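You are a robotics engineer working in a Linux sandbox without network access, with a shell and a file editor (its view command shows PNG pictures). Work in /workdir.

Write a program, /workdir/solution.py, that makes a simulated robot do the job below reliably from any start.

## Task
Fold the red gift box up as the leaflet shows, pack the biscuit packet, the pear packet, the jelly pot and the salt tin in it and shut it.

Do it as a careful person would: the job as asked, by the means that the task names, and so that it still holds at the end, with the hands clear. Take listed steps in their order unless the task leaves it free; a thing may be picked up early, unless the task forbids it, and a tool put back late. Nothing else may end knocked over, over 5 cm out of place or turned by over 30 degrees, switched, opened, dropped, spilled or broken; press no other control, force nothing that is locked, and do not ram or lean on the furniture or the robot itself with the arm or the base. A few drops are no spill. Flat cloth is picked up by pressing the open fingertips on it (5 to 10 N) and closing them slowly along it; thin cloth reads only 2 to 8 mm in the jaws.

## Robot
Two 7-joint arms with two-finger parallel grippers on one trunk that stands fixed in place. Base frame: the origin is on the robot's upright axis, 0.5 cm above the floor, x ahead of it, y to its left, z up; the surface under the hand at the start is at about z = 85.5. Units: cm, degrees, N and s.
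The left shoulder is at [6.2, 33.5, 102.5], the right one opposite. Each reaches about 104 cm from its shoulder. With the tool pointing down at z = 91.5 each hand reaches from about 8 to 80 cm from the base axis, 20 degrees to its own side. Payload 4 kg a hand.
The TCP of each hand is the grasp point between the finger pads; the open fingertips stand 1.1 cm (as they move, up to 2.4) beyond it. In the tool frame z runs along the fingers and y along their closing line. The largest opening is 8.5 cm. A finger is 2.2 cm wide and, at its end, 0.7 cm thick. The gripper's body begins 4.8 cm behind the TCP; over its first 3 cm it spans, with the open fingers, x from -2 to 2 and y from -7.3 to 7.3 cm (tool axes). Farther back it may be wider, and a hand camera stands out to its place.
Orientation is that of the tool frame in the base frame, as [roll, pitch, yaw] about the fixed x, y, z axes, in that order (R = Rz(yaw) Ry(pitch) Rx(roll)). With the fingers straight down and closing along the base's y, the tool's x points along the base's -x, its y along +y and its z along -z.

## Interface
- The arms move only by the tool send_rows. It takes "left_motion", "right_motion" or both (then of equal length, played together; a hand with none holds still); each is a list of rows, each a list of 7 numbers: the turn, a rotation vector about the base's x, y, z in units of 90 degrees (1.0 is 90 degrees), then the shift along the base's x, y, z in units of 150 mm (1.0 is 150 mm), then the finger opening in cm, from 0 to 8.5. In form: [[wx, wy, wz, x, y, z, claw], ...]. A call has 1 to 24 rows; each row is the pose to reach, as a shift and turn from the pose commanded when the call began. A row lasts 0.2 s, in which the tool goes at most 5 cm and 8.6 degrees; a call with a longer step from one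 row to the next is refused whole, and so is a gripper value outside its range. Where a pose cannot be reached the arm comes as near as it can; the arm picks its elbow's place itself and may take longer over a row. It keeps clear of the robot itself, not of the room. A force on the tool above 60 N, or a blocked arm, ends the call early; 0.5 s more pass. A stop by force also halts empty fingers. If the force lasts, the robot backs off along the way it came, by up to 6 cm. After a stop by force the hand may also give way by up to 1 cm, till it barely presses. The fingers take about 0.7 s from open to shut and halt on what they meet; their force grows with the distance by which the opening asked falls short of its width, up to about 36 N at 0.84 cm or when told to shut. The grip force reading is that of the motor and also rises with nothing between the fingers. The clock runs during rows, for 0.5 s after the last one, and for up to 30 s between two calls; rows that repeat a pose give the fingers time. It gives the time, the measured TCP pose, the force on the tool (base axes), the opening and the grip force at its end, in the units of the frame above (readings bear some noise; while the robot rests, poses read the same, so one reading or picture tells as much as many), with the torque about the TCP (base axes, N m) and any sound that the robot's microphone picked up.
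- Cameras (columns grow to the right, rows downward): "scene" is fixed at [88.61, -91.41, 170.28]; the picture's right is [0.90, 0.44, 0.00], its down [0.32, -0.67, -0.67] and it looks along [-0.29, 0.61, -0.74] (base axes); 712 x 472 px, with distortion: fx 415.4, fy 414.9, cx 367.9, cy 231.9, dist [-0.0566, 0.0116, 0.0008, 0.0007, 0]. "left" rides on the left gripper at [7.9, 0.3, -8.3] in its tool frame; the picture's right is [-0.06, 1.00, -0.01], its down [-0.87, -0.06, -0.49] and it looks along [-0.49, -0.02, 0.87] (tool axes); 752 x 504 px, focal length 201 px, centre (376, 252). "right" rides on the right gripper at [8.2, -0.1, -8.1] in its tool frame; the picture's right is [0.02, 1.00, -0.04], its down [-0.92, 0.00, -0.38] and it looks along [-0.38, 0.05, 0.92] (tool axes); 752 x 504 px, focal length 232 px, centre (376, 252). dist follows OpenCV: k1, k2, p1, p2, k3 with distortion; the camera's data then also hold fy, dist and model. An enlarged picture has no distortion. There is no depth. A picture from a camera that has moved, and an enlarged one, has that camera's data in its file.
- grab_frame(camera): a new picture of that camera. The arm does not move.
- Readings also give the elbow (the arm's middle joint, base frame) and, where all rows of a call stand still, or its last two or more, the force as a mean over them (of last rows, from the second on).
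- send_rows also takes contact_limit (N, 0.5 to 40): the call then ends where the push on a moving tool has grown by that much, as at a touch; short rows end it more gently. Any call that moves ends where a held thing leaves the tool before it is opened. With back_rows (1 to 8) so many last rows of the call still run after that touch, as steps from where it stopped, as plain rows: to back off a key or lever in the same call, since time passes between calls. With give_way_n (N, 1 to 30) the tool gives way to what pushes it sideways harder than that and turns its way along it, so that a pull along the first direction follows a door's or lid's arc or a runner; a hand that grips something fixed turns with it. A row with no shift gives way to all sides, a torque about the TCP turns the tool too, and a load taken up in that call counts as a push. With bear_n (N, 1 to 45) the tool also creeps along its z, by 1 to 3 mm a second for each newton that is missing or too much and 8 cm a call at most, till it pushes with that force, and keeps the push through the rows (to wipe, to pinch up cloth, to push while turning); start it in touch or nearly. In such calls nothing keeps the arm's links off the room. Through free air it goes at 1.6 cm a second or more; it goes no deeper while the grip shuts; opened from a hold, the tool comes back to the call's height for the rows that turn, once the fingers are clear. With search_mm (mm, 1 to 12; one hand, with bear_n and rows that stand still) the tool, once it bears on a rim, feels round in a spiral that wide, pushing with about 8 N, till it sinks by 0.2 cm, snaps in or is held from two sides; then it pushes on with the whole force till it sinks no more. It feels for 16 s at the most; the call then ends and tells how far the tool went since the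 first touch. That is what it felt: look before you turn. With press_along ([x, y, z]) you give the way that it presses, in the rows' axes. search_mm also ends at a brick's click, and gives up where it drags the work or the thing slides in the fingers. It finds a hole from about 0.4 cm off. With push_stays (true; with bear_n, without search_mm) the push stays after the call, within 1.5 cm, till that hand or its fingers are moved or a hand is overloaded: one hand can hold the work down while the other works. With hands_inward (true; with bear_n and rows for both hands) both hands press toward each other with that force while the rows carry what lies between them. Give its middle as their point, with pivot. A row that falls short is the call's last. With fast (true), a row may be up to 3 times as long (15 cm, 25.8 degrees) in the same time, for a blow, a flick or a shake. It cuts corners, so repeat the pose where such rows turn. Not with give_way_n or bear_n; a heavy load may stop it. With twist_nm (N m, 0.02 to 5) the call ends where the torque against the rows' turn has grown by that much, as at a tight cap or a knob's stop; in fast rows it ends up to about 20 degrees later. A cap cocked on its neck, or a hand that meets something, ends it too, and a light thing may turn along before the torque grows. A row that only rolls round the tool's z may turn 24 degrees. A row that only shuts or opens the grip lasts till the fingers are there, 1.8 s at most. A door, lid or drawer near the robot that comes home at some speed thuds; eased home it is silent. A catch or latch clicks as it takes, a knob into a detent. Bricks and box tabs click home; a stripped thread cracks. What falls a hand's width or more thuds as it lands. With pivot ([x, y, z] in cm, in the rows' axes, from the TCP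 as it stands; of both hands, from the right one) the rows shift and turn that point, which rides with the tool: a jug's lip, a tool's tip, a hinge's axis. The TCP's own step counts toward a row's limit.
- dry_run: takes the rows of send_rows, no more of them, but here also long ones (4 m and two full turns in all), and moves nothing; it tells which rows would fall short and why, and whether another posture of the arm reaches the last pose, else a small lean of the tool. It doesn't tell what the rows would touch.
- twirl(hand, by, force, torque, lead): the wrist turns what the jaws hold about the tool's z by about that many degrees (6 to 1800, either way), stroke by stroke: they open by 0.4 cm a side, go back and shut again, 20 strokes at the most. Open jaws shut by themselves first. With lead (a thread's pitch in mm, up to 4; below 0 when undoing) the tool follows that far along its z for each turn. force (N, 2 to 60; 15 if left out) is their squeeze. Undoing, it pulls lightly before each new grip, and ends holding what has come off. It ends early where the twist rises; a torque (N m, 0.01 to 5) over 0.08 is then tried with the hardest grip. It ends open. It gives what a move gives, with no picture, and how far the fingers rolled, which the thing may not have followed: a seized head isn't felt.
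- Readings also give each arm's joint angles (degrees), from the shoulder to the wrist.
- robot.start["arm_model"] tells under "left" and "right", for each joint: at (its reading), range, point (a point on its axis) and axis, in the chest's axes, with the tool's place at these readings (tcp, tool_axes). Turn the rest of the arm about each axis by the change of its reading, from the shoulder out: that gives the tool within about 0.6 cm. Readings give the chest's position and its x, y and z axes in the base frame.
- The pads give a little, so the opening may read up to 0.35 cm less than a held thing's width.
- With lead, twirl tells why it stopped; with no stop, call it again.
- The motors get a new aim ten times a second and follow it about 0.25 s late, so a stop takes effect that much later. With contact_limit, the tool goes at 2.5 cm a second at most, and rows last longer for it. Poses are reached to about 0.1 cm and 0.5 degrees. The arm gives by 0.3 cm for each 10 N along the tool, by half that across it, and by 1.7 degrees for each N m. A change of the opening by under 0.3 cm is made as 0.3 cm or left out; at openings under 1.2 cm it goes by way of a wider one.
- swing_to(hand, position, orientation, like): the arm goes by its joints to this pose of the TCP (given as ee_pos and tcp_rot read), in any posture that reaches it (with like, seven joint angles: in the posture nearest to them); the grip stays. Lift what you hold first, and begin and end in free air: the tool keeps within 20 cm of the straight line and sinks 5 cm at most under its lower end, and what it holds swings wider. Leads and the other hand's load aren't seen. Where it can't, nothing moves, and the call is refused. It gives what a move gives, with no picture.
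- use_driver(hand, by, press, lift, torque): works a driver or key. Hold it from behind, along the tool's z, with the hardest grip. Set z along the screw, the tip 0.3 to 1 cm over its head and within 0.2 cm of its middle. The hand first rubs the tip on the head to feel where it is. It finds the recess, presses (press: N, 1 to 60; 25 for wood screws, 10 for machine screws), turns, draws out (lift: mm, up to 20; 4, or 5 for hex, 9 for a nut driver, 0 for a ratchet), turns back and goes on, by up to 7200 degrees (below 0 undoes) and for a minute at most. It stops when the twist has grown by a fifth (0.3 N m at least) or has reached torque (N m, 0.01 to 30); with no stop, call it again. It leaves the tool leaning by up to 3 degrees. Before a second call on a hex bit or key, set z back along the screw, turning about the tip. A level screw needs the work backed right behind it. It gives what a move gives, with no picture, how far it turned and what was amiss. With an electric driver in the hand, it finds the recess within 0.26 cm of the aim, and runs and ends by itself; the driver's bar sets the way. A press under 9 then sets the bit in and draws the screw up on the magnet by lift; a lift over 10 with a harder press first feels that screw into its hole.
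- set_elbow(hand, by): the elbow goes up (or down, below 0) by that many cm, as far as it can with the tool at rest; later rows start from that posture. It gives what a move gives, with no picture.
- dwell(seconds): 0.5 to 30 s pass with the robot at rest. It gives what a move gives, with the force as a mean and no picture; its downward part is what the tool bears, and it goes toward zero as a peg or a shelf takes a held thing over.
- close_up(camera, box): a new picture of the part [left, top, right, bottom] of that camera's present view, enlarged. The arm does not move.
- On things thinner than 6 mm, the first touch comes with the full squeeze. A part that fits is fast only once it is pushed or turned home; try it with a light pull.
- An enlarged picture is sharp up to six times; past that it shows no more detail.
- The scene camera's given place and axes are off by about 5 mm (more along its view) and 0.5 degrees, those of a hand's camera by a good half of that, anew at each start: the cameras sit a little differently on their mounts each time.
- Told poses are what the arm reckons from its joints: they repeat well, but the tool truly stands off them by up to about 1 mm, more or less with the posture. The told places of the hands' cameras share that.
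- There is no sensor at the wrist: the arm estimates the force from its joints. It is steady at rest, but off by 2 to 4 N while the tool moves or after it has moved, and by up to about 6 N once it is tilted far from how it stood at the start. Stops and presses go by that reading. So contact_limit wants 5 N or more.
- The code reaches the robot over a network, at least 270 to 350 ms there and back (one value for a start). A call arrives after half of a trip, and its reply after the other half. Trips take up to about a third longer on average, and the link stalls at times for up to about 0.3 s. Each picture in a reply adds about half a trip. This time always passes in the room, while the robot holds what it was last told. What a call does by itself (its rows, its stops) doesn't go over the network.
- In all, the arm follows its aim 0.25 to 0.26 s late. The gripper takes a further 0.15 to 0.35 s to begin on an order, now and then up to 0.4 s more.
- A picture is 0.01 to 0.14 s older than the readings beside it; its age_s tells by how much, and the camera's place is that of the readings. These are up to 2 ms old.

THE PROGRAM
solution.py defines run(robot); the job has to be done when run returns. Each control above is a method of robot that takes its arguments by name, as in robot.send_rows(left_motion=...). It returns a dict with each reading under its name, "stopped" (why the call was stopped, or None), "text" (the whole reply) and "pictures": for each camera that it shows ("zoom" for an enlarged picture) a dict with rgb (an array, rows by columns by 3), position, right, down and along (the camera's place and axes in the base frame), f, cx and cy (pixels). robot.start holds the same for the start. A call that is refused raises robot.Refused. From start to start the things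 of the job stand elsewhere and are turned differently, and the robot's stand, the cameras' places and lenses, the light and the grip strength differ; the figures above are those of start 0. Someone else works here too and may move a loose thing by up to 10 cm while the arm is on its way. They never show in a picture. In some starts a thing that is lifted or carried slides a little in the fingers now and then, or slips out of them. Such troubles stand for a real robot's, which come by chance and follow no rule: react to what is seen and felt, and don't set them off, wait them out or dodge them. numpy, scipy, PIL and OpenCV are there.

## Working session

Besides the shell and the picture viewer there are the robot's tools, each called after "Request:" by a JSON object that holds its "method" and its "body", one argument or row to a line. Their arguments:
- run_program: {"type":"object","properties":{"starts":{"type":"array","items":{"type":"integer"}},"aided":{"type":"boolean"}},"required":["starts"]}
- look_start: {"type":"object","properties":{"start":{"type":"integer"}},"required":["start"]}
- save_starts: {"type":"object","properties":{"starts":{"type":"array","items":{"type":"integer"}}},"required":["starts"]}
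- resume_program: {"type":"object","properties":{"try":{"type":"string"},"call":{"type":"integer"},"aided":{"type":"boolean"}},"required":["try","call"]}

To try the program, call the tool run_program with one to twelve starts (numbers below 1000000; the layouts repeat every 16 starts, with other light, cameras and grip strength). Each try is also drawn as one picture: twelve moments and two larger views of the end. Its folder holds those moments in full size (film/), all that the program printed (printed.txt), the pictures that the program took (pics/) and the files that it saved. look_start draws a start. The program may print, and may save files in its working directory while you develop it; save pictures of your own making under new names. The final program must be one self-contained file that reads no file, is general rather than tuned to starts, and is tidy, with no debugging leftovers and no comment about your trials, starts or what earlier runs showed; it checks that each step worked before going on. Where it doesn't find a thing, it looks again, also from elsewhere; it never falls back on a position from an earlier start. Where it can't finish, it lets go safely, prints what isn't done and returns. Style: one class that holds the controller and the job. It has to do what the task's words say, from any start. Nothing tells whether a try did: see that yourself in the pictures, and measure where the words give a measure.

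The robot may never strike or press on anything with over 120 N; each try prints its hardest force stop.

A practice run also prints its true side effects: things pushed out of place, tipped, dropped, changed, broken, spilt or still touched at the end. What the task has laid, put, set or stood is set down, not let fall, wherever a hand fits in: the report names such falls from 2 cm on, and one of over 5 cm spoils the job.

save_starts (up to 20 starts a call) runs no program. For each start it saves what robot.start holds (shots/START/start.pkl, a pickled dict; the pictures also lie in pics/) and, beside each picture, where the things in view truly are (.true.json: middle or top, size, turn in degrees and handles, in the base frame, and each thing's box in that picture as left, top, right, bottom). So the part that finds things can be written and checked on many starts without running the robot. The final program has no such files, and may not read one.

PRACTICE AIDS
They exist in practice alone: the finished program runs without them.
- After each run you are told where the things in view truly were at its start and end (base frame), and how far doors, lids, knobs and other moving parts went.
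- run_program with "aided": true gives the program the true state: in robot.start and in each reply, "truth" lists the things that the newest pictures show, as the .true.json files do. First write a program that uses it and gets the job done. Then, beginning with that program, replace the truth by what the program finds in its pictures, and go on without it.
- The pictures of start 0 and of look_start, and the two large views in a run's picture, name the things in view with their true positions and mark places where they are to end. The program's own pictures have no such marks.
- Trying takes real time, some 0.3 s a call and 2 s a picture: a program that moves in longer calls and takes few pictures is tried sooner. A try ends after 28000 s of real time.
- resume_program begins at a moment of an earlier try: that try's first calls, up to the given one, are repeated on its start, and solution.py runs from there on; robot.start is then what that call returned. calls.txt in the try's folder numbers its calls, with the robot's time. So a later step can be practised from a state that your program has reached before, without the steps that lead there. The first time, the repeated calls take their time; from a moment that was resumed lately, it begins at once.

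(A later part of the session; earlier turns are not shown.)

Request:
{"method": "run_program", "body": {
  "starts": [145,105,109,119,178,194,0,4,6,11,14,15],
  "aided": true
}}

```text
start 145: the program ran to its end; ended at 160 s after 105 calls; force stops 0; side effects: none; picture: runs/071_start145/film.png
truly, at the start (base frame, cm): red gift box middle [44.8, -17.8, 85.6], turned -115.0 degrees; biscuit packet middle [51.8, 12.4, 88.1], turned -133.0 degrees; red gift box inside top [45.2, -18.0, 85.7], turned -115.0 degrees; pear packet middle [52.6, 23.0, 88.0], turned 176.0 degrees; jelly pot middle [42.5, 24.2, 88.3], turned 106.0 degrees; salt tin middle [41.9, 13.4, 88.1], turned 12.0 degrees; serving board middle [49.1, 17.2, 86.1], turned -99.0 degrees; red gift box front wall middle [36.7, -14.0, 85.6], turned to 0.0 degrees (shut 90.0, open 0.0); red gift box right front ear middle [31.4, -25.3, 85.6], turned to -0.0 degrees (shut 90.0, open 0.0); red gift box left front ear middle [42.2, -2.7, 85.6], turned to -0.0 degrees (shut 90.0, open 0.0); juice glass middle [66.6, 18.7, 89.9], turned 114.0 degrees; red gift box right outer wall middle [39.2, -29.5, 85.6], turned to 0.0 degrees (shut 90.0, open 0.0); red gift box left outer wall middle [50.4, -6.1, 85.6], turned to 0.0 degrees (shut 90.0, open 0.0); red gift box left inner wall middle [53.1, -0.5, 85.6], turned to 0.0 degrees (shut 90.0, open 0.0); red gift box right wall top middle [37.9, -32.4, 85.6], turned to 0.0 degrees (shut 90.0, open 0.0); juice glass middle [65.5, 6.4, 89.9], turned 45.0 degrees
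truly, at the end (base frame, cm): red gift box middle [44.8, -17.8, 85.6], turned -115.0 degrees; biscuit packet middle [51.8, 12.4, 88.1], turned -133.0 degrees; red gift box inside top [45.2, -18.0, 85.7], turned -115.0 degrees; pear packet middle [52.6, 23.0, 88.0], turned 176.0 degrees; jelly pot middle [42.5, 24.2, 88.3], turned 106.0 degrees; salt tin middle [41.9, 13.4, 88.1], turned 12.0 degrees; serving board middle [49.1, 17.2, 86.1], turned -99.0 degrees; red gift box left front ear middle [42.2, -2.7, 85.6], turned to 0.0 degrees (shut 90.0, open 0.0); red gift box left inner wall middle [53.1, -0.5, 85.6], turned to -0.0 degrees (shut 90.0, open 0.0); red gift box left wall top middle [51.7, -3.2, 85.6], turned to -0.0 degrees (shut 90.0, open 0.0); red gift box right back ear middle [47.4, -32.9, 85.6], turned to 0.0 degrees (shut 90.0, open 0.0); red gift box right inner wall middle [36.6, -35.2, 85.6], turned to -0.0 degrees (shut 90.0, open 0.0); red gift box right wall top middle [37.9, -32.4, 85.6], turned to -0.0 degrees (shut 90.0, open 0.0); red gift box left outer wall middle [50.4, -6.1, 85.6], turned to 0.0 degrees (shut 90.0, open 0.0); red gift box right outer wall middle [39.2, -29.5, 85.6], turned to 0.0 degrees (shut 90.0, open 0.0); juice glass middle [65.5, 6.4, 89.9], turned 45.0 degrees
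truly, parts that move: red gift box front wall turns from 90 (shut) to 0 (open) degrees: 0 at the start, 0 to 0 on the way, 0 at the end; red gift box right front ear turns from 90 (shut) to 0 (open) degrees: -0 at the start, -0 to -0 on the way, 0 at the end; red gift box left front ear turns from 90 (shut) to 0 (open) degrees: -0 at the start, -0 to -0 on the way, 0 at the end; red gift box right outer wall turns from 90 (shut) to 0 (open) degrees: 0 at the start, 0 to 0 on the way, 0 at the end; red gift box left outer wall turns from 90 (shut) to 0 (open) degrees: 0 at the start, 0 to 0 on the way, 0 at the end; red gift box left inner wall turns from 90 (shut) to 0 (open) degrees: 0 at the start, 0 to 0 on the way, -0 at the end; red gift box right wall top turns from 90 (shut) to 0 (open) degrees: 0 at the start, 0 to 0 on the way, -0 at the end; red gift box left wall top turns from 90 (shut) to 0 (open) degrees: 0 at the start, 0 to 0 on the way, -0 at the end

start 105: the program ran to its end; ended at 160 s after 99 calls; force stops 0; side effects: none; picture: runs/071_start105/film.png
truly, at the start (base frame, cm): red gift box middle [52.1, -17.2, 85.9], turned -95.0 degrees; biscuit packet middle [54.0, 11.8, 88.3], turned -38.0 degrees; red gift box inside top [52.5, -17.2, 86.0], turned -95.0 degrees; pear packet middle [62.6, 14.0, 88.2], turned -149.0 degrees; jelly pot middle [60.0, 21.8, 88.7], turned 1.0 degrees; salt tin middle [51.2, 24.5, 88.2], turned -26.0 degrees; red gift box front wall middle [43.1, -16.5, 85.9], turned to 0.0 degrees (shut 90.0, open 0.0); red gift box left front ear middle [44.3, -4.0, 85.9], turned to 0.0 degrees (shut 90.0, open 0.0); serving board middle [57.7, 17.6, 86.4], turned -177.0 degrees; raclette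 cheese slice middle [54.4, 38.9, 86.6]; red gift box left outer wall middle [53.1, -4.2, 85.9], turned to 0.0 degrees (shut 90.0, open 0.0); red gift box right front ear middle [42.3, -29.0, 85.9], turned to 0.0 degrees (shut 90.0, open 0.0); red gift box left wall top middle [53.4, -1.1, 85.9], turned to 0.0 degrees (shut 90.0, open 0.0); red gift box left inner wall middle [53.6, 2.0, 85.9], turned to 0.0 degrees (shut 90.0, open 0.0); cheese plate middle [58.2, 38.6, 86.2], turned 86.0 degrees; raclette cheese slice middle [62.0, 38.3, 86.6]
truly, at the end (base frame, cm): red gift box middle [52.1, -17.2, 85.9], turned -95.0 degrees; biscuit packet middle [54.0, 11.8, 88.3], turned -38.0 degrees; red gift box inside top [52.5, -17.2, 86.0], turned -95.0 degrees; pear packet middle [62.6, 14.0, 88.2], turned -149.0 degrees; jelly pot middle [60.0, 21.8, 88.7], turned 1.0 degrees; salt tin middle [51.2, 24.5, 88.2], turned -26.0 degrees; serving board middle [57.7, 17.6, 86.4], turned -177.0 degrees; raclette cheese slice middle [54.4, 38.9, 86.6]; cheese plate middle [58.2, 38.6, 86.2], turned 86.0 degrees; raclette cheese slice middle [62.0, 38.3, 86.6]; red gift box right inner wall middle [50.5, -36.3, 85.9], turned to -0.0 degrees (shut 90.0, open 0.0); red gift box right wall top middle [50.8, -33.3, 85.9], turned to -0.0 degrees (shut 90.0, open 0.0); red gift box right outer wall middle [51.0, -30.1, 85.9], turned to 0.0 degrees (shut 90.0, open 0.0); red gift box right back ear middle [59.9, -30.4, 85.9], turned to 0.0 degrees (shut 90.0, open 0.0); red gift box left inner wall middle [53.6, 2.0, 85.9], turned to -0.0 degrees (shut 90.0, open 0.0); juice glass middle [75.0, 17.5, 90.4], turned 31.0 degrees
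truly, parts that move: red gift box front wall turns from 90 (shut) to 0 (open) degrees: 0 at the start, 0 to 0 on the way, 0 at the end; red gift box left front ear turns from 90 (shut) to 0 (open) degrees: 0 at the start, 0 to 0 on the way, 0 at the end; red gift box left outer wall turns from 90 (shut) to 0 (open) degrees: 0 at the start, 0 to 0 on the way, 0 at the end; red gift box right front ear turns from 90 (shut) to 0 (open) degrees: 0 at the start, 0 to 0 on the way, 0 at the end; red gift box left wall top turns from 90 (shut) to 0 (open) degrees: 0 at the start, 0 to 0 on the way, -0 at the end; red gift box left inner wall turns from 90 (shut) to 0 (open) degrees: 0 at the start, 0 to 0 on the way, -0 at the end; red gift box right outer wall turns from 90 (shut) to 0 (open) degrees: 0 at the start, 0 to 0 on the way, 0 at the end; red gift box back wall turns from 90 (shut) to 0 (open) degrees: -0 at the start, -0 to -0 on the way, -0 at the end

start 109: the program ran to its end; ended at 153 s after 94 calls; force stops 0; side effects: none; picture: runs/071_start109/film.png
truly, at the start (base frame, cm): red gift box middle [52.7, -26.4, 85.4], turned -99.0 degrees; biscuit packet middle [61.4, 11.3, 87.8], turned -118.0 degrees; red gift box inside top [53.1, -26.5, 85.5], turned -99.0 degrees; pear packet middle [63.5, 2.0, 87.7], turned 163.0 degrees; jelly pot middle [54.2, 9.9, 88.2], turned -23.0 degrees; salt tin middle [55.0, 4.0, 87.9], turned -147.0 degrees; red gift box front wall middle [43.8, -25.0, 85.4], turned to 0.0 degrees (shut 90.0, open 0.0); red gift box left front ear middle [45.9, -12.7, 85.4], turned to -0.0 degrees (shut 90.0, open 0.0); serving board middle [59.4, 7.4, 85.9], turned -88.0 degrees; red gift box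 left outer wall middle [54.7, -13.6, 85.4], turned to 0.0 degrees (shut 90.0, open 0.0); red gift box right front ear middle [42.0, -37.5, 85.4], turned to -0.0 degrees (shut 90.0, open 0.0); raclette cheese slice middle [50.9, 34.6, 86.1]; red gift box left wall top middle [55.2, -10.5, 85.4], turned to 0.0 degrees (shut 90.0, open 0.0); cheese plate middle [54.7, 34.4, 85.7], turned 88.0 degrees; red gift box left inner wall middle [55.6, -7.4, 85.4], turned to 0.0 degrees (shut 90.0, open 0.0); red gift box right outer wall middle [50.7, -39.3, 85.4], turned to 0.0 degrees (shut 90.0, open 0.0)
truly, at the end (base frame, cm): red gift box middle [52.7, -26.4, 85.4], turned -99.0 degrees; biscuit packet middle [61.4, 11.3, 87.8], turned -118.0 degrees; red gift box inside top [53.1, -26.5, 85.5], turned -99.0 degrees; pear packet middle [63.5, 2.0, 87.7], turned 163.0 degrees; jelly pot middle [54.2, 9.9, 88.2], turned -23.0 degrees; salt tin middle [55.0, 4.0, 87.9], turned -147.0 degrees; serving board middle [59.4, 7.4, 85.9], turned -88.0 degrees; red gift box left inner wall middle [55.6, -7.4, 85.4], turned to -0.0 degrees (shut 90.0, open 0.0); red gift box left wall top middle [55.2, -10.5, 85.4], turned to -0.0 degrees (shut 90.0, open 0.0); red gift box left outer wall middle [54.7, -13.6, 85.4], turned to 0.0 degrees (shut 90.0, open 0.0); red gift box left front ear middle [45.9, -12.7, 85.4], turned to 0.0 degrees (shut 90.0, open 0.0); red gift box right inner wall middle [49.7, -45.4, 85.4], turned to -0.0 degrees (shut 90.0, open 0.0); red gift box right wall top middle [50.2, -42.4, 85.4], turned to -0.0 degrees (shut 90.0, open 0.0); red gift box right outer wall middle [50.7, -39.3, 85.4], turned to 0.0 degrees (shut 90.0, open 0.0); juice glass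 middle [77.3, -1.9, 89.6], turned 60.0 degrees; red gift box left back ear middle [63.4, -15.4, 85.4], turned to 0.0 degrees (shut 90.0, open 0.0)
truly, parts that move: red gift box front wall turns from 90 (shut) to 0 (open) degrees: 0 at the start, 0 to 0 on the way, 0 at the end; red gift box left front ear turns from 90 (shut) to 0 (open) degrees: -0 at the start, -0 to -0 on the way, 0 at the end; red gift box left outer wall turns from 90 (shut) to 0 (open) degrees: 0 at the start, 0 to 0 on the way, 0 at the end; red gift box right front ear turns from 90 (shut) to 0 (open) degrees: -0 at the start, -0 to -0 on the way, 0 at the end; red gift box left wall top turns from 90 (shut) to 0 (open) degrees: 0 at the start, 0 to 0 on the way, -0 at the end; red gift box left inner wall turns from 90 (shut) to 0 (open) degrees: 0 at the start, 0 to 0 on the way, -0 at the end; red gift box right outer wall turns from 90 (shut) to 0 (open) degrees: 0 at the start, 0 to 0 on the way, 0 at the end; red gift box back wall turns from 90 (shut) to 0 (open) degrees: -0 at the start, -0 to -0 on the way, -0 at the end

start 119: the program ran to its end; ended at 141 s after 90 calls; force stops 0; side effects: none; picture: runs/071_start119/film.png
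truly, at the start (base frame, cm): red gift box middle [52.4, -7.1, 86.3], turned -86.0 degrees; biscuit packet middle [54.4, 29.0, 88.6], turned -18.0 degrees; red gift box inside top [52.8, -7.0, 86.4], turned -86.0 degrees; pear packet middle [57.4, 21.7, 88.6], turned 163.0 degrees; jelly pot middle [45.0, 28.7, 88.9], turned -169.0 degrees; salt tin middle [46.9, 21.4, 88.7], turned -116.0 degrees; red gift box front wall middle [43.5, -7.6, 86.3], turned to 0.0 degrees (shut 90.0, open 0.0); red gift box left front ear middle [42.8, 4.9, 86.3], turned to -0.0 degrees (shut 90.0, open 0.0); red gift box right front ear middle [44.4, -20.1, 86.3], turned to -0.0 degrees (shut 90.0, open 0.0); red gift box left outer wall middle [51.6, 5.9, 86.3], turned to 0.0 degrees (shut 90.0, open 0.0); red gift box right outer wall middle [53.3, -20.0, 86.3], turned to 0.0 degrees (shut 90.0, open 0.0); red gift box back wall middle [61.4, -6.5, 86.3], turned to -0.0 degrees (shut 90.0, open 0.0); red gift box left wall top middle [51.4, 9.0, 86.3], turned to 0.0 degrees (shut 90.0, open 0.0); red gift box right wall top middle [53.5, -23.2, 86.3], turned to 0.0 degrees (shut 90.0, open 0.0); red gift box left back ear middle [60.5, 6.0, 86.3], turned to 0.0 degrees (shut 90.0, open 0.0); red gift box left inner wall middle [51.2, 12.1, 86.3], turned to 0.0 degrees (shut 90.0, open 0.0)
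truly, at the end (base frame, cm): red gift box middle [52.4, -7.1, 86.3], turned -86.0 degrees; biscuit packet middle [54.4, 29.0, 88.6], turned -18.0 degrees; red gift box inside top [52.8, -7.0, 86.4], turned -86.0 degrees; pear packet middle [57.4, 21.7, 88.6], turned 163.0 degrees; jelly pot middle [45.0, 28.7, 88.9], turned -169.0 degrees; salt tin middle [49.8, 24.4, 88.7], turned -118.0 degrees; serving board middle [51.1, 24.2, 86.8], turned -77.0 degrees; red gift box left inner wall middle [51.2, 12.1, 86.3], turned to -0.0 degrees (shut 90.0, open 0.0); red gift box left wall top middle [51.4, 9.0, 86.3], turned to -0.0 degrees (shut 90.0, open 0.0); red gift box left outer wall middle [51.6, 5.9, 86.3], turned to 0.0 degrees (shut 90.0, open 0.0); red gift box left front ear middle [42.8, 4.9, 86.3], turned to 0.0 degrees (shut 90.0, open 0.0); red gift box right inner wall middle [53.6, -26.2, 86.3], turned to -0.0 degrees (shut 90.0, open 0.0); red gift box right wall top middle [53.4, -23.2, 86.3], turned to -0.0 degrees (shut 90.0, open 0.0); juice glass middle [69.4, 22.5, 90.7], turned 112.0 degrees; juice glass middle [67.4, 11.6, 90.7], turned 104.0 degrees; red gift box right outer wall middle [53.2, -20.0, 86.3], turned to 0.0 degrees (shut 90.0, open 0.0)
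truly, parts that move: red gift box front wall turns from 90 (shut) to 0 (open) degrees: 0 at the start, 0 to 0 on the way, 0 at the end; red gift box left front ear turns from 90 (shut) to 0 (open) degrees: -0 at the start, -0 to -0 on the way, 0 at the end; red gift box right front ear turns from 90 (shut) to 0 (open) degrees: -0 at the start, -0 to -0 on the way, 0 at the end; red gift box left outer wall turns from 90 (shut) to 0 (open) degrees: 0 at the start, 0 to 0 on the way, 0 at the end; red gift box right outer wall turns from 90 (shut) to 0 (open) degrees: 0 at the start, 0 to 0 on the way, 0 at the end; red gift box back wall turns from 90 (shut) to 0 (open) degrees: -0 at the start, -0 to -0 on the way, -0 at the end; red gift box left wall top turns from 90 (shut) to 0 (open) degrees: 0 at the start, 0 to 0 on the way, -0 at the end; red gift box right wall top turns from 90 (shut) to 0 (open) degrees: 0 at the start, 0 to 0 on the way, -0 at the end

start 178: the program ran to its end; ended at 143 s after 92 calls; force stops 0; side effects: none; picture: runs/071_start178/film.png
truly, at the start (base frame, cm): red gift box middle [42.5, -22.0, 86.6], turned -99.0 degrees; biscuit packet middle [53.6, 4.9, 88.9], turned 146.0 degrees; red gift box inside top [42.9, -22.0, 86.7], turned -99.0 degrees; pear packet middle [44.0, 7.4, 88.9], turned 95.0 degrees; jelly pot middle [54.5, 16.2, 89.4], turned 53.0 degrees; salt tin middle [47.8, 19.1, 89.1], turned 7.0 degrees; red gift box front wall middle [33.6, -20.6, 86.6], turned to 0.0 degrees (shut 90.0, open 0.0); red gift box left front ear middle [35.7, -8.2, 86.6], turned to -0.0 degrees (shut 90.0, open 0.0); serving board middle [50.8, 11.2, 87.1], turned 169.0 degrees; red gift box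 left outer wall middle [44.5, -9.1, 86.6], turned to 0.0 degrees (shut 90.0, open 0.0); red gift box left wall top middle [45.0, -6.0, 86.6], turned to 0.0 degrees (shut 90.0, open 0.0); red gift box right front ear middle [31.8, -33.0, 86.6], turned to -0.0 degrees (shut 90.0, open 0.0); red gift box left inner wall middle [45.5, -3.0, 86.6], turned to 0.0 degrees (shut 90.0, open 0.0); red gift box back wall middle [51.4, -23.4, 86.6], turned to -0.0 degrees (shut 90.0, open 0.0); red gift box right outer wall middle [40.5, -34.8, 86.6], turned to 0.0 degrees (shut 90.0, open 0.0); red gift box left back ear middle [53.2, -11.0, 86.6], turned to 0.0 degrees (shut 90.0, open 0.0)
truly, at the end (base frame, cm): red gift box middle [42.5, -22.0, 86.6], turned -99.0 degrees; biscuit packet middle [53.6, 4.9, 88.9], turned 146.0 degrees; red gift box inside top [42.9, -22.0, 86.7], turned -99.0 degrees; pear packet middle [44.0, 7.4, 88.9], turned 95.0 degrees; jelly pot middle [54.5, 16.2, 89.4], turned 53.0 degrees; salt tin middle [47.4, 16.1, 89.1], turned 8.0 degrees; serving board middle [50.8, 11.2, 87.1], turned 169.0 degrees; juice glass middle [67.7, 16.5, 90.8], turned 104.0 degrees; red gift box right back ear middle [49.3, -35.8, 86.6], turned to 0.0 degrees (shut 90.0, open 0.0); raclette cheese slice middle [49.6, 40.5, 87.3]; red gift box right inner wall middle [39.5, -41.0, 86.6], turned to -0.0 degrees (shut 90.0, open 0.0); red gift box right wall top middle [40.0, -37.9, 86.6], turned to -0.0 degrees (shut 90.0, open 0.0); juice glass middle [64.0, 1.9, 90.8], turned 73.0 degrees; cheese plate middle [45.9, 40.9, 86.9], turned 85.0 degrees; red gift box right outer wall middle [40.5, -34.8, 86.6], turned to 0.0 degrees (shut 90.0, open 0.0); raclette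 cheese slice middle [42.1, 41.2, 87.3]
truly, parts that move: red gift box front wall turns from 90 (shut) to 0 (open) degrees: 0 at the start, 0 to 0 on the way, 0 at the end; red gift box left front ear turns from 90 (shut) to 0 (open) degrees: -0 at the start, -0 to -0 on the way, 0 at the end; red gift box left outer wall turns from 90 (shut) to 0 (open) degrees: 0 at the start, 0 to 0 on the way, 0 at the end; red gift box left wall top turns from 90 (shut) to 0 (open) degrees: 0 at the start, 0 to 0 on the way, -0 at the end; red gift box right front ear turns from 90 (shut) to 0 (open) degrees: -0 at the start, -0 to -0 on the way, 0 at the end; red gift box left inner wall turns from 90 (shut) to 0 (open) degrees: 0 at the start, 0 to 0 on the way, -0 at the end; red gift box back wall turns from 90 (shut) to 0 (open) degrees: -0 at the start, -0 to -0 on the way, -0 at the end; red gift box right outer wall turns from 90 (shut) to 0 (open) degrees: 0 at the start, 0 to 0 on the way, 0 at the end

start 194: the program ran to its end; ended at 146 s after 97 calls; force stops 0; side effects: none; picture: runs/071_start194/film.png
truly, at the start (base frame, cm): red gift box middle [42.5, -22.0, 86.6], turned -99.0 degrees; biscuit packet middle [53.6, 4.9, 88.9], turned 146.0 degrees; red gift box inside top [42.9, -22.0, 86.7], turned -99.0 degrees; pear packet middle [44.0, 7.4, 88.9], turned 95.0 degrees; jelly pot middle [54.5, 16.2, 89.4], turned 53.0 degrees; salt tin middle [47.8, 19.2, 89.1], turned 7.0 degrees; serving board middle [50.8, 11.2, 87.1], turned 169.0 degrees; red gift box front wall middle [33.7, -20.6, 86.6], turned to 0.0 degrees (shut 90.0, open 0.0); red gift box left front ear middle [35.7, -8.2, 86.6], turned to -0.0 degrees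 (shut 90.0, open 0.0); red gift box left inner wall middle [45.5, -3.0, 86.6], turned to 0.0 degrees (shut 90.0, open 0.0); red gift box left outer wall middle [44.5, -9.1, 86.6], turned to 0.0 degrees (shut 90.0, open 0.0); red gift box left wall top middle [45.0, -6.0, 86.6], turned to 0.0 degrees (shut 90.0, open 0.0); red gift box right front ear middle [31.8, -33.0, 86.6], turned to -0.0 degrees (shut 90.0, open 0.0); red gift box back wall middle [51.4, -23.4, 86.6], turned to -0.0 degrees (shut 90.0, open 0.0); red gift box left back ear middle [53.2, -10.9, 86.6], turned to 0.0 degrees (shut 90.0, open 0.0); red gift box right outer wall middle [40.5, -34.8, 86.6], turned to 0.0 degrees (shut 90.0, open 0.0)
truly, at the end (base frame, cm): red gift box middle [42.5, -22.0, 86.6], turned -99.0 degrees; biscuit packet middle [53.6, 4.9, 88.9], turned 146.0 degrees; red gift box inside top [42.9, -22.0, 86.7], turned -99.0 degrees; pear packet middle [46.8, 11.5, 88.9], turned 95.0 degrees; jelly pot middle [54.5, 16.2, 89.4], turned 53.0 degrees; salt tin middle [47.8, 19.2, 89.1], turned 7.0 degrees; serving board middle [50.8, 11.2, 87.1], turned 169.0 degrees; juice glass middle [67.7, 16.6, 90.8], turned 104.0 degrees; raclette cheese slice middle [49.6, 40.5, 87.3]; red gift box right back ear middle [49.3, -35.7, 86.6], turned to 0.0 degrees (shut 90.0, open 0.0); red gift box right inner wall middle [39.5, -40.9, 86.6], turned to -0.0 degrees (shut 90.0, open 0.0); red gift box right wall top middle [40.0, -37.9, 86.6], turned to -0.0 degrees (shut 90.0, open 0.0); juice glass middle [64.0, 1.9, 90.8], turned 73.0 degrees; cheese plate middle [45.8, 40.9, 86.9], turned 85.0 degrees; red gift box right outer wall middle [40.5, -34.8, 86.6], turned to 0.0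 degrees (shut 90.0, open 0.0); raclette cheese slice middle [42.1, 41.2, 87.3]
truly, parts that move: red gift box front wall turns from 90 (shut) to 0 (open) degrees: 0 at the start, 0 to 0 on the way, 0 at the end; red gift box left front ear turns from 90 (shut) to 0 (open) degrees: -0 at the start, -0 to -0 on the way, 0 at the end; red gift box left inner wall turns from 90 (shut) to 0 (open) degrees: 0 at the start, 0 to 0 on the way, -0 at the end; red gift box left outer wall turns from 90 (shut) to 0 (open) degrees: 0 at the start, 0 to 0 on the way, 0 at the end; red gift box left wall top turns from 90 (shut) to 0 (open) degrees: 0 at the start, 0 to 0 on the way, -0 at the end; red gift box right front ear turns from 90 (shut) to 0 (open) degrees: -0 at the start, -0 to -0 on the way, 0 at the end; red gift box back wall turns from 90 (shut) to 0 (open) degrees: -0 at the start, -0 to -0 on the way, -0 at the end; red gift box left back ear turns from 90 (shut) to 0 (open) degrees: 0 at the start, 0 to 0 on the way, 0 at the end

start 0: the program ran to its end; ended at 152 s after 93 calls; force stops 0; side effects: none; picture: runs/071_start0/film.png
truly, at the start (base frame, cm): red gift box middle [51.0, -11.0, 85.6], turned -90.0 degrees; biscuit packet middle [57.9, 25.7, 88.0], turned 13.0 degrees; red gift box inside top [51.4, -11.0, 85.7], turned -90.0 degrees; pear packet middle [58.0, 16.9, 87.9], turned 37.0 degrees; jelly pot middle [49.5, 16.2, 88.5], turned 45.0 degrees; salt tin middle [47.8, 25.2, 88.0], turned 12.0 degrees; red gift box front wall middle [42.0, -11.0, 85.6], turned to 0.0 degrees (shut 90.0, open 0.0); red gift box left front ear middle [42.2, 1.6, 85.6], turned to -0.0 degrees (shut 90.0, open 0.0); red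 gift box right front ear middle [42.1, -23.5, 85.6], turned to -0.0 degrees (shut 90.0, open 0.0); red gift box left outer wall middle [51.1, 2.0, 85.6], turned to 0.0 degrees (shut 90.0, open 0.0); red gift box right outer wall middle [50.9, -24.0, 85.6], turned to 0.0 degrees (shut 90.0, open 0.0); red gift box left wall top middle [51.1, 5.1, 85.6], turned to 0.0 degrees (shut 90.0, open 0.0); red gift box right wall top middle [50.9, -27.1, 85.6], turned to 0.0 degrees (shut 90.0, open 0.0); red gift box left inner wall middle [51.1, 8.2, 85.6], turned to 0.0 degrees (shut 90.0, open 0.0); red gift box back wall middle [60.0, -11.1, 85.6], turned to -0.0 degrees (shut 90.0, open 0.0); red gift box right inner wall middle [50.9, -30.2, 85.6], turned to 0.0 degrees (shut 90.0, open 0.0)
truly, at the end (base frame, cm): red gift box middle [51.0, -11.0, 85.6], turned -90.0 degrees; biscuit packet middle [57.9, 25.7, 88.0], turned 13.0 degrees; red gift box inside top [51.4, -11.0, 85.7], turned -90.0 degrees; pear packet middle [58.0, 16.9, 87.9], turned 37.0 degrees; jelly pot middle [49.5, 16.2, 88.5], turned 45.0 degrees; salt tin middle [47.8, 25.2, 88.0], turned 12.0 degrees; serving board middle [55.1, 21.7, 86.1], turned -98.0 degrees; red gift box left inner wall middle [51.1, 8.2, 85.6], turned to -0.0 degrees (shut 90.0, open 0.0); raclette cheese slice middle [50.0, 45.1, 86.3]; red gift box right wall top middle [50.9, -27.1, 85.6], turned to -0.0 degrees (shut 90.0, open 0.0); red gift box right inner wall middle [50.9, -30.2, 85.6], turned to -0.0 degrees (shut 90.0, open 0.0); red gift box right outer wall middle [50.9, -24.0, 85.6], turned to 0.0 degrees (shut 90.0, open 0.0); cheese plate middle [53.8, 44.7, 85.9], turned 83.0 degrees; red gift box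 left wall top middle [51.1, 5.1, 85.6], turned to -0.0 degrees (shut 90.0, open 0.0); raclette cheese slice middle [57.6, 44.2, 86.3]; red gift box right back ear middle [59.8, -23.6, 85.6], turned to 0.0 degrees (shut 90.0, open 0.0)
truly, parts that move: red gift box front wall turns from 90 (shut) to 0 (open) degrees: 0 at the start, 0 to 0 on the way, 0 at the end; red gift box left front ear turns from 90 (shut) to 0 (open) degrees: -0 at the start, -0 to -0 on the way, 0 at the end; red gift box right front ear turns from 90 (shut) to 0 (open) degrees: -0 at the start, -0 to -0 on the way, 0 at the end; red gift box left outer wall turns from 90 (shut) to 0 (open) degrees: 0 at the start, 0 to 0 on the way, 0 at the end; red gift box right outer wall turns from 90 (shut) to 0 (open) degrees: 0 at the start, 0 to 0 on the way, 0 at the end; red gift box left wall top turns from 90 (shut) to 0 (open) degrees: 0 at the start, 0 to 0 on the way, -0 at the end; red gift box right wall top turns from 90 (shut) to 0 (open) degrees: 0 at the start, 0 to 0 on the way, -0 at the end; red gift box left inner wall turns from 90 (shut) to 0 (open) degrees: 0 at the start, 0 to 0 on the way, -0 at the end

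start 4: the program ran to its end; ended at 170 s after 100 calls; force stops 0; side effects: none; picture: runs/071_start4/film.png
truly, at the start (base frame, cm): red gift box middle [57.2, -29.8, 85.4], turned -92.0 degrees; biscuit packet middle [62.2, 14.5, 87.9], turned -105.0 degrees; red gift box inside top [57.6, -29.8, 85.5], turned -92.0 degrees; pear packet middle [57.5, 5.9, 87.7], turned 65.0 degrees; jelly pot middle [52.7, 18.9, 88.1], turned 28.0 degrees; salt tin middle [52.2, 7.4, 87.7], turned -125.0 degrees; serving board middle [57.0, 11.2, 85.9], turned -102.0 degrees; red gift box front wall middle [48.2, -29.5, 85.4], turned to 0.0 degrees (shut 90.0, open 0.0); red gift box left front ear middle [48.8, -16.9, 85.4], turned to -0.0 degrees (shut 90.0, open 0.0); red gift box left inner wall middle [57.8, -10.6, 85.4], turned to 0.0 degrees (shut 90.0, open 0.0); juice glass middle [72.7, 4.6, 89.5], turned 54.0 degrees; raclette cheese slice middle [52.0, 38.2, 86.1]; red gift box left outer wall middle [57.6, -16.8, 85.4], turned to 0.0 degrees (shut 90.0, open 0.0); red gift box left wall top middle [57.7, -13.7, 85.4], turned to 0.0 degrees (shut 90.0, open 0.0); cheese plate middle [55.8, 37.7, 85.7], turned 83.0 degrees; red gift box right front ear middle [47.9, -42.0, 85.4], turned to -0.0 degrees (shut 90.0, open 0.0)
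truly, at the end (base frame, cm): red gift box middle [57.1, -29.8, 85.4], turned -92.0 degrees; biscuit packet middle [62.2, 14.5, 87.9], turned -105.0 degrees; red gift box inside top [57.5, -29.8, 85.5], turned -92.0 degrees; pear packet middle [57.5, 5.9, 87.7], turned 65.0 degrees; jelly pot middle [52.7, 18.9, 88.1], turned 28.0 degrees; salt tin middle [52.2, 7.4, 87.7], turned -125.0 degrees; serving board middle [57.0, 11.2, 85.9], turned -102.0 degrees; juice glass middle [72.7, 4.6, 89.5], turned 54.0 degrees; red gift box left inner wall middle [57.8, -10.6, 85.4], turned to -0.0 degrees (shut 90.0, open 0.0); red gift box right front ear middle [47.9, -42.0, 85.4], turned to 0.0 degrees (shut 90.0, open 0.0); red gift box right inner wall middle [56.5, -49.0, 85.4], turned to -0.0 degrees (shut 90.0, open 0.0); red gift box right wall top middle [56.6, -45.9, 85.4], turned to -0.0 degrees (shut 90.0, open 0.0); red gift box right outer wall middle [56.7, -42.8, 85.4], turned to 0.0 degrees (shut 90.0, open 0.0); red gift box left wall top middle [57.7, -13.7, 85.4], turned to -0.0 degrees (shut 90.0, open 0.0); juice glass middle [75.2, 15.4, 89.5], turned 123.0 degrees; red gift box left front ear middle [48.7, -16.9, 85.4], turned to 0.0 degrees (shut 90.0, open 0.0)
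truly, parts that move: red gift box front wall turns from 90 (shut) to 0 (open) degrees: 0 at the start, 0 to 0 on the way, 0 at the end; red gift box left front ear turns from 90 (shut) to 0 (open) degrees: -0 at the start, -0 to -0 on the way, 0 at the end; red gift box left inner wall turns from 90 (shut) to 0 (open) degrees: 0 at the start, 0 to 0 on the way, -0 at the end; red gift box left outer wall turns from 90 (shut) to 0 (open) degrees: 0 at the start, 0 to 0 on the way, 0 at the end; red gift box left wall top turns from 90 (shut) to 0 (open) degrees: 0 at the start, 0 to 0 on the way, -0 at the end; red gift box right front ear turns from 90 (shut) to 0 (open) degrees: -0 at the start, -0 to -0 on the way, 0 at the end; red gift box left back ear turns from 90 (shut) to 0 (open) degrees: 0 at the start, 0 to 0 on the way, 0 at the end; red gift box right outer wall turns from 90 (shut) to 0 (open) degrees: 0 at the start, 0 to 0 on the way, 0 at the end

start 6: the program ran to its end; ended at 144 s after 93 calls; force stops 0; side effects: none; picture: runs/071_start6/film.png
truly, at the start (base frame, cm): red gift box middle [48.4, -7.6, 86.8], turned -86.0 degrees; biscuit packet middle [56.4, 29.6, 89.2], turned -145.0 degrees; red gift box inside top [48.8, -7.5, 86.9], turned -86.0 degrees; pear packet middle [54.5, 21.5, 89.0], turned -22.0 degrees; jelly pot middle [42.8, 23.0, 89.5], turned 180.0 degrees; salt tin middle [45.7, 29.6, 89.3], turned 117.0 degrees; red gift box front wall middle [39.5, -8.2, 86.8], turned to 0.0 degrees (shut 90.0, open 0.0); red gift box right outer wall middle [49.4, -20.5, 86.8], turned to 0.0 degrees (shut 90.0, open 0.0); red gift box right front ear middle [40.5, -20.7, 86.8], turned to -0.0 degrees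 (shut 90.0, open 0.0); red gift box back wall middle [57.4, -6.9, 86.8], turned to -0.0 degrees (shut 90.0, open 0.0); red gift box right wall top middle [49.6, -23.6, 86.8], turned to 0.0 degrees (shut 90.0, open 0.0); red gift box left front ear middle [38.7, 4.3, 86.8], turned to -0.0 degrees (shut 90.0, open 0.0); red gift box left outer wall middle [47.5, 5.4, 86.8], turned to 0.0 degrees (shut 90.0, open 0.0); red gift box right back ear middle [58.1, -19.4, 86.8], turned to 0.0 degrees (shut 90.0, open 0.0); red gift box right inner wall middle [49.8, -26.7, 86.8], turned to 0.0 degrees (shut 90.0, open 0.0); red gift box left wall top middle [47.2, 8.5, 86.8], turned to 0.0 degrees (shut 90.0, open 0.0)
truly, at the end (base frame, cm): red gift box middle [48.4, -7.6, 86.8], turned -86.0 degrees; biscuit packet middle [56.4, 29.6, 89.2], turned -145.0 degrees; red gift box inside top [48.8, -7.5, 86.9], turned -86.0 degrees; pear packet middle [54.5, 21.5, 89.0], turned -22.0 degrees; jelly pot middle [42.8, 23.0, 89.5], turned 180.0 degrees; salt tin middle [45.7, 29.6, 89.3], turned 117.0 degrees; serving board middle [51.3, 26.1, 87.3], turned -99.0 degrees; raclette cheese slice middle [41.8, 47.6, 87.5]; raclette cheese slice middle [49.4, 47.6, 87.5]; cheese plate middle [45.6, 47.6, 87.1], turned 90.0 degrees; red gift box left inner wall middle [47.0, 11.6, 86.8], turned to -0.0 degrees (shut 90.0, open 0.0); red gift box right inner wall middle [49.8, -26.7, 86.8], turned to -0.0 degrees (shut 90.0, open 0.0); red gift box right wall top middle [49.6, -23.6, 86.8], turned to -0.0 degrees (shut 90.0, open 0.0); red gift box right outer wall middle [49.4, -20.5, 86.8], turned to 0.0 degrees (shut 90.0, open 0.0); red gift box left wall top middle [47.2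, 8.5, 86.8], turned to -0.0 degrees (shut 90.0, open 0.0); red gift box right back ear middle [58.1, -19.4, 86.8], turned to 0.0 degrees (shut 90.0, open 0.0)
truly, parts that move: red gift box front wall turns from 90 (shut) to 0 (open) degrees: 0 at the start, 0 to 0 on the way, 0 at the end; red gift box right outer wall turns from 90 (shut) to 0 (open) degrees: 0 at the start, 0 to 0 on the way, 0 at the end; red gift box right front ear turns from 90 (shut) to 0 (open) degrees: -0 at the start, -0 to -0 on the way, 0 at the end; red gift box back wall turns from 90 (shut) to 0 (open) degrees: -0 at the start, -0 to -0 on the way, -0 at the end; red gift box right wall top turns from 90 (shut) to 0 (open) degrees: 0 at the start, 0 to 0 on the way, -0 at the end; red gift box left front ear turns from 90 (shut) to 0 (open) degrees: -0 at the start, -0 to -0 on the way, 0 at the end; red gift box left outer wall turns from 90 (shut) to 0 (open) degrees: 0 at the start, 0 to 0 on the way, -0 at the end; red gift box right back ear turns from 90 (shut) to 0 (open) degrees: 0 at the start, 0 to 0 on the way, 0 at the end

start 11: the program ran to its end; ended at 172 s after 100 calls; force stops 0; side effects: none; picture: runs/071_start11/film.png
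truly, at the start (base frame, cm): red gift box middle [48.5, -30.5, 86.4], turned -67.0 degrees; biscuit packet middle [47.3, 15.3, 89.0], turned -75.0 degrees; red gift box inside top [48.9, -30.4, 86.5], turned -67.0 degrees; pear packet middle [49.0, 7.6, 88.8], turned 12.0 degrees; jelly pot middle [37.2, 15.0, 89.2], turned 94.0 degrees; salt tin middle [37.3, 3.6, 88.9], turned -84.0 degrees; red gift box left front ear middle [35.6, -22.3, 86.4], turned to -0.0 degrees (shut 90.0, open 0.0); red gift box left outer wall middle [43.5, -18.5, 86.4], turned to 0.0 degrees (shut 90.0, open 0.0); red gift box left wall top middle [42.3, -15.6, 86.4], turned to 0.0 degrees (shut 90.0, open 0.0); red gift box front wall middle [40.2, -33.9, 86.4], turned to 0.0 degrees (shut 90.0, open 0.0); red gift box left inner wall middle [41.2, -12.8, 86.4], turned to 0.0 degrees (shut 90.0, open 0.0); red gift box left back ear middle [51.9, -15.5, 86.4], turned to 0.0 degrees (shut 90.0, open 0.0); red gift box back wall middle [56.9, -27.1, 86.4], turned to -0.0 degrees (shut 90.0, open 0.0); serving board middle [42.5, 11.2, 87.0], turned -79.0 degrees; red gift box right front ear middle [45.2, -45.5, 86.4], turned to -0.0 degrees (shut 90.0, open 0.0); red gift box right outer wall middle [53.5, -42.5, 86.4], turned to 0.0 degrees (shut 90.0, open 0.0)
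truly, at the end (base frame, cm): red gift box middle [48.5, -30.5, 86.4], turned -67.0 degrees; biscuit packet middle [44.5, 14.0, 89.0], turned -72.0 degrees; red gift box inside top [48.9, -30.4, 86.5], turned -67.0 degrees; pear packet middle [49.0, 7.6, 88.8], turned 12.0 degrees; jelly pot middle [37.2, 15.0, 89.2], turned 94.0 degrees; salt tin middle [37.3, 3.6, 88.9], turned -84.0 degrees; serving board middle [42.5, 11.2, 87.0], turned -79.0 degrees; red gift box left inner wall middle [41.1, -12.8, 86.5], turned to -0.0 degrees (shut 90.0, open 0.0); red gift box left wall top middle [42.3, -15.6, 86.5], turned to -0.0 degrees (shut 90.0, open 0.0); red gift box right front ear middle [45.1, -45.5, 86.5], turned to 0.0 degrees (shut 90.0, open 0.0); red gift box right inner wall middle [55.9, -48.3, 86.5], turned to -0.0 degrees (shut 90.0, open 0.0); red gift box right wall top middle [54.7, -45.4, 86.5], turned to -0.0 degrees (shut 90.0, open 0.0); red gift box right outer wall middle [53.5, -42.5, 86.5], turned to 0.0 degrees (shut 90.0, open 0.0); walnut middle [60.6, -57.9, 88.2], turned 142.0 degrees; red gift box left outer wall middle [43.5, -18.5, 86.5], turned to 0.0 degrees (shut 90.0, open 0.0); juice glass middle [62.0, -3.9, 90.7], turned 83.0 degrees
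truly, parts that move: red gift box left front ear turns from 90 (shut) to 0 (open) degrees: -0 at the start, -0 to -0 on the way, 0 at the end; red gift box left outer wall turns from 90 (shut) to 0 (open) degrees: 0 at the start, 0 to 0 on the way, 0 at the end; red gift box left wall top turns from 90 (shut) to 0 (open) degrees: 0 at the start, 0 to 0 on the way, -0 at the end; red gift box front wall turns from 90 (shut) to 0 (open) degrees: 0 at the start, 0 to 0 on the way, 0 at the end; red gift box left inner wall turns from 90 (shut) to 0 (open) degrees: 0 at the start, 0 to 0 on the way, -0 at the end; red gift box left back ear turns from 90 (shut) to 0 (open) degrees: 0 at the start, 0 to 0 on the way, 0 at the end; red gift box back wall turns from 90 (shut) to 0 (open) degrees: -0 at the start, -0 to -0 on the way, -0 at the end; red gift box right front ear turns from 90 (shut) to 0 (open) degrees: -0 at the start, -0 to -0 on the way, 0 at the end

start 14: the program ran to its end; ended at 166 s after 99 calls; force stops 0; side effects: none; picture: runs/071_start14/film.png
truly, at the start (base frame, cm): red gift box middle [54.8, -33.6, 86.7], turned -114.0 degrees; biscuit packet middle [51.1, 11.8, 89.0], turned 42.0 degrees; red gift box inside top [55.1, -33.8, 86.8], turned -114.0 degrees; pear packet middle [57.1, 8.6, 89.1], turned -123.0 degrees; jelly pot middle [53.1, -0.1, 89.5], turned -129.0 degrees; salt tin middle [45.0, 1.3, 89.2], turned -50.0 degrees; serving board middle [51.9, 4.6, 87.2], turned -20.0 degrees; red gift box front wall middle [46.6, -30.0, 86.7], turned to 0.0 degrees (shut 90.0, open 0.0); red gift box left front ear middle [51.8, -18.6, 86.7], turned to -0.0 degrees (shut 90.0, open 0.0); red gift box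 right front ear middle [41.6, -41.5, 86.7], turned to -0.0 degrees (shut 90.0, open 0.0); raclette cheese slice middle [47.9, 27.3, 87.5]; cheese plate middle [51.6, 27.0, 87.1], turned 85.0 degrees; red gift box left outer wall middle [60.1, -21.8, 86.7], turned to 0.0 degrees (shut 90.0, open 0.0); raclette cheese slice middle [55.4, 26.6, 87.5]; red gift box right outer wall middle [49.5, -45.5, 86.7], turned to 0.0 degrees (shut 90.0, open 0.0); red gift box left wall top middle [61.3, -18.9, 86.7], turned to 0.0 degrees (shut 90.0, open 0.0)
truly, at the end (base frame, cm): red gift box middle [54.8, -33.6, 86.7], turned -114.0 degrees; biscuit packet middle [51.1, 11.8, 89.0], turned 42.0 degrees; red gift box inside top [55.1, -33.8, 86.8], turned -114.0 degrees; pear packet middle [57.1, 8.6, 89.1], turned -123.0 degrees; jelly pot middle [53.1, -0.1, 89.5], turned -129.0 degrees; salt tin middle [45.0, 1.3, 89.2], turned -50.0 degrees; serving board middle [51.9, 4.6, 87.2], turned -20.0 degrees; red gift box right wall top middle [48.2, -48.4, 86.8], turned to -0.0 degrees (shut 90.0, open 0.0); red gift box right inner wall middle [47.0, -51.2, 86.8], turned to -0.0 degrees (shut 90.0, open 0.0); red gift box right outer wall middle [49.5, -45.5, 86.8], turned to 0.0 degrees (shut 90.0, open 0.0); red gift box left front ear middle [51.8, -18.6, 86.8], turned to 0.0 degrees (shut 90.0, open 0.0); red gift box right back ear middle [57.8, -48.7, 86.8], turned to 0.0 degrees (shut 90.0, open 0.0); red gift box right front ear middle [41.6, -41.5, 86.8], turned to 0.0 degrees (shut 90.0, open 0.0); red gift box left inner wall middle [62.6, -16.1, 86.8], turned to -0.0 degrees (shut 90.0, open 0.0); raclette cheese slice middle [47.9, 27.3, 87.5]; red gift box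 left wall top middle [61.3, -18.9, 86.8], turned to -0.0 degrees (shut 90.0, open 0.0)
truly, parts that move: red gift box front wall turns from 90 (shut) to 0 (open) degrees: 0 at the start, 0 to 0 on the way, 0 at the end; red gift box left front ear turns from 90 (shut) to 0 (open) degrees: -0 at the start, -0 to -0 on the way, 0 at the end; red gift box right front ear turns from 90 (shut) to 0 (open) degrees: -0 at the start, -0 to -0 on the way, 0 at the end; red gift box left outer wall turns from 90 (shut) to 0 (open) degrees: 0 at the start, 0 to 0 on the way, 0 at the end; red gift box right outer wall turns from 90 (shut) to 0 (open) degrees: 0 at the start, 0 to 0 on the way, 0 at the end; red gift box left wall top turns from 90 (shut) to 0 (open) degrees: 0 at the start, 0 to 0 on the way, -0 at the end; red gift box back wall turns from 90 (shut) to 0 (open) degrees: -0 at the start, -0 to -0 on the way, -0 at the end; red gift box right wall top turns from 90 (shut) to 0 (open) degrees: 0 at the start, 0 to 0 on the way, -0 at the end

start 15: the program ran to its end; ended at 152 s after 99 calls; force stops 0; side effects: none; picture: runs/071_start15/film.png
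truly, at the start (base frame, cm): red gift box middle [57.9, -8.7, 86.6], turned -84.0 degrees; biscuit packet middle [63.3, 31.3, 89.0], turned -157.0 degrees; red gift box inside top [58.3, -8.7, 86.7], turned -84.0 degrees; pear packet middle [60.6, 23.4, 88.9], turned 138.0 degrees; jelly pot middle [51.2, 27.3, 89.4], turned 54.0 degrees; salt tin middle [53.5, 35.8, 89.1], turned -86.0 degrees; red gift box front wall middle [49.0, -9.6, 86.6], turned to 0.0 degrees (shut 90.0, open 0.0); red gift box left front ear middle [47.8, 2.9, 86.6], turned to -0.0 degrees (shut 90.0, open 0.0); red gift box right front ear middle [50.3, -22.1, 86.6], turned to -0.0 degrees (shut 90.0, open 0.0); red gift box left outer wall middle [56.6, 4.2, 86.6], turned to 0.0 degrees (shut 90.0, open 0.0); red gift box left wall top middle [56.3, 7.3, 86.6], turned to 0.0 degrees (shut 90.0, open 0.0); red gift box left inner wall middle [56.0, 10.4, 86.6], turned to 0.0 degrees (shut 90.0, open 0.0); red gift box right outer wall middle [59.2, -21.6, 86.6], turned to 0.0 degrees (shut 90.0, open 0.0); serving board middle [57.1, 28.8, 87.1], turned -103.0 degrees; red gift box right wall top middle [59.5, -24.8, 86.6], turned to 0.0 degrees (shut 90.0, open 0.0); red gift box back wall middle [66.8, -7.8, 86.6], turned to -0.0 degrees (shut 90.0, open 0.0)
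truly, at the end (base frame, cm): red gift box middle [57.9, -8.7, 86.6], turned -84.0 degrees; biscuit packet middle [63.3, 31.3, 89.0], turned -157.0 degrees; red gift box inside top [58.3, -8.7, 86.7], turned -84.0 degrees; pear packet middle [60.6, 23.4, 88.9], turned 138.0 degrees; jelly pot middle [51.2, 27.3, 89.4], turned 54.0 degrees; salt tin middle [53.5, 35.8, 89.1], turned -86.0 degrees; serving board middle [57.1, 28.8, 87.1], turned -103.0 degrees; raclette cheese slice middle [55.1, 50.1, 87.3]; cheese plate middle [51.3, 49.8, 86.9], turned 95.0 degrees; raclette cheese slice middle [47.5, 49.4, 87.3]; raclette pan middle [66.1, 48.2, 87.5], turned 5.0 degrees; red gift box right inner wall middle [59.8, -27.8, 86.6], turned to -0.0 degrees (shut 90.0, open 0.0); red gift box right wall top middle [59.5, -24.8, 86.6], turned to -0.0 degrees (shut 90.0, open 0.0); red gift box right front ear middle [50.3, -22.1, 86.6], turned to 0.0 degrees (shut 90.0, open 0.0); red gift box right outer wall middle [59.2, -21.6, 86.6], turned to 0.0 degrees (shut 90.0, open 0.0); juice glass middle [76.4, 29.0, 91.1], turned 95.0 degrees
truly, parts that move: red gift box front wall turns from 90 (shut) to 0 (open) degrees: 0 at the start, 0 to 0 on the way, 0 at the end; red gift box left front ear turns from 90 (shut) to 0 (open) degrees: -0 at the start, -0 to -0 on the way, 0 at the end; red gift box right front ear turns from 90 (shut) to 0 (open) degrees: -0 at the start, -0 to -0 on the way, 0 at the end; red gift box left outer wall turns from 90 (shut) to 0 (open) degrees: 0 at the start, 0 to 0 on the way, 0 at the end; red gift box left wall top turns from 90 (shut) to 0 (open) degrees: 0 at the start, 0 to 0 on the way, -0 at the end; red gift box left inner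 wall turns from 90 (shut) to 0 (open) degrees: 0 at the start, 0 to 0 on the way, -0 at the end; red gift box right outer wall turns from 90 (shut) to 0 (open) degrees: 0 at the start, 0 to 0 on the way, 0 at the end; red gift box right wall top turns from 90 (shut) to 0 (open) degrees: 0 at the start, 0 to 0 on the way, -0 at the end
```

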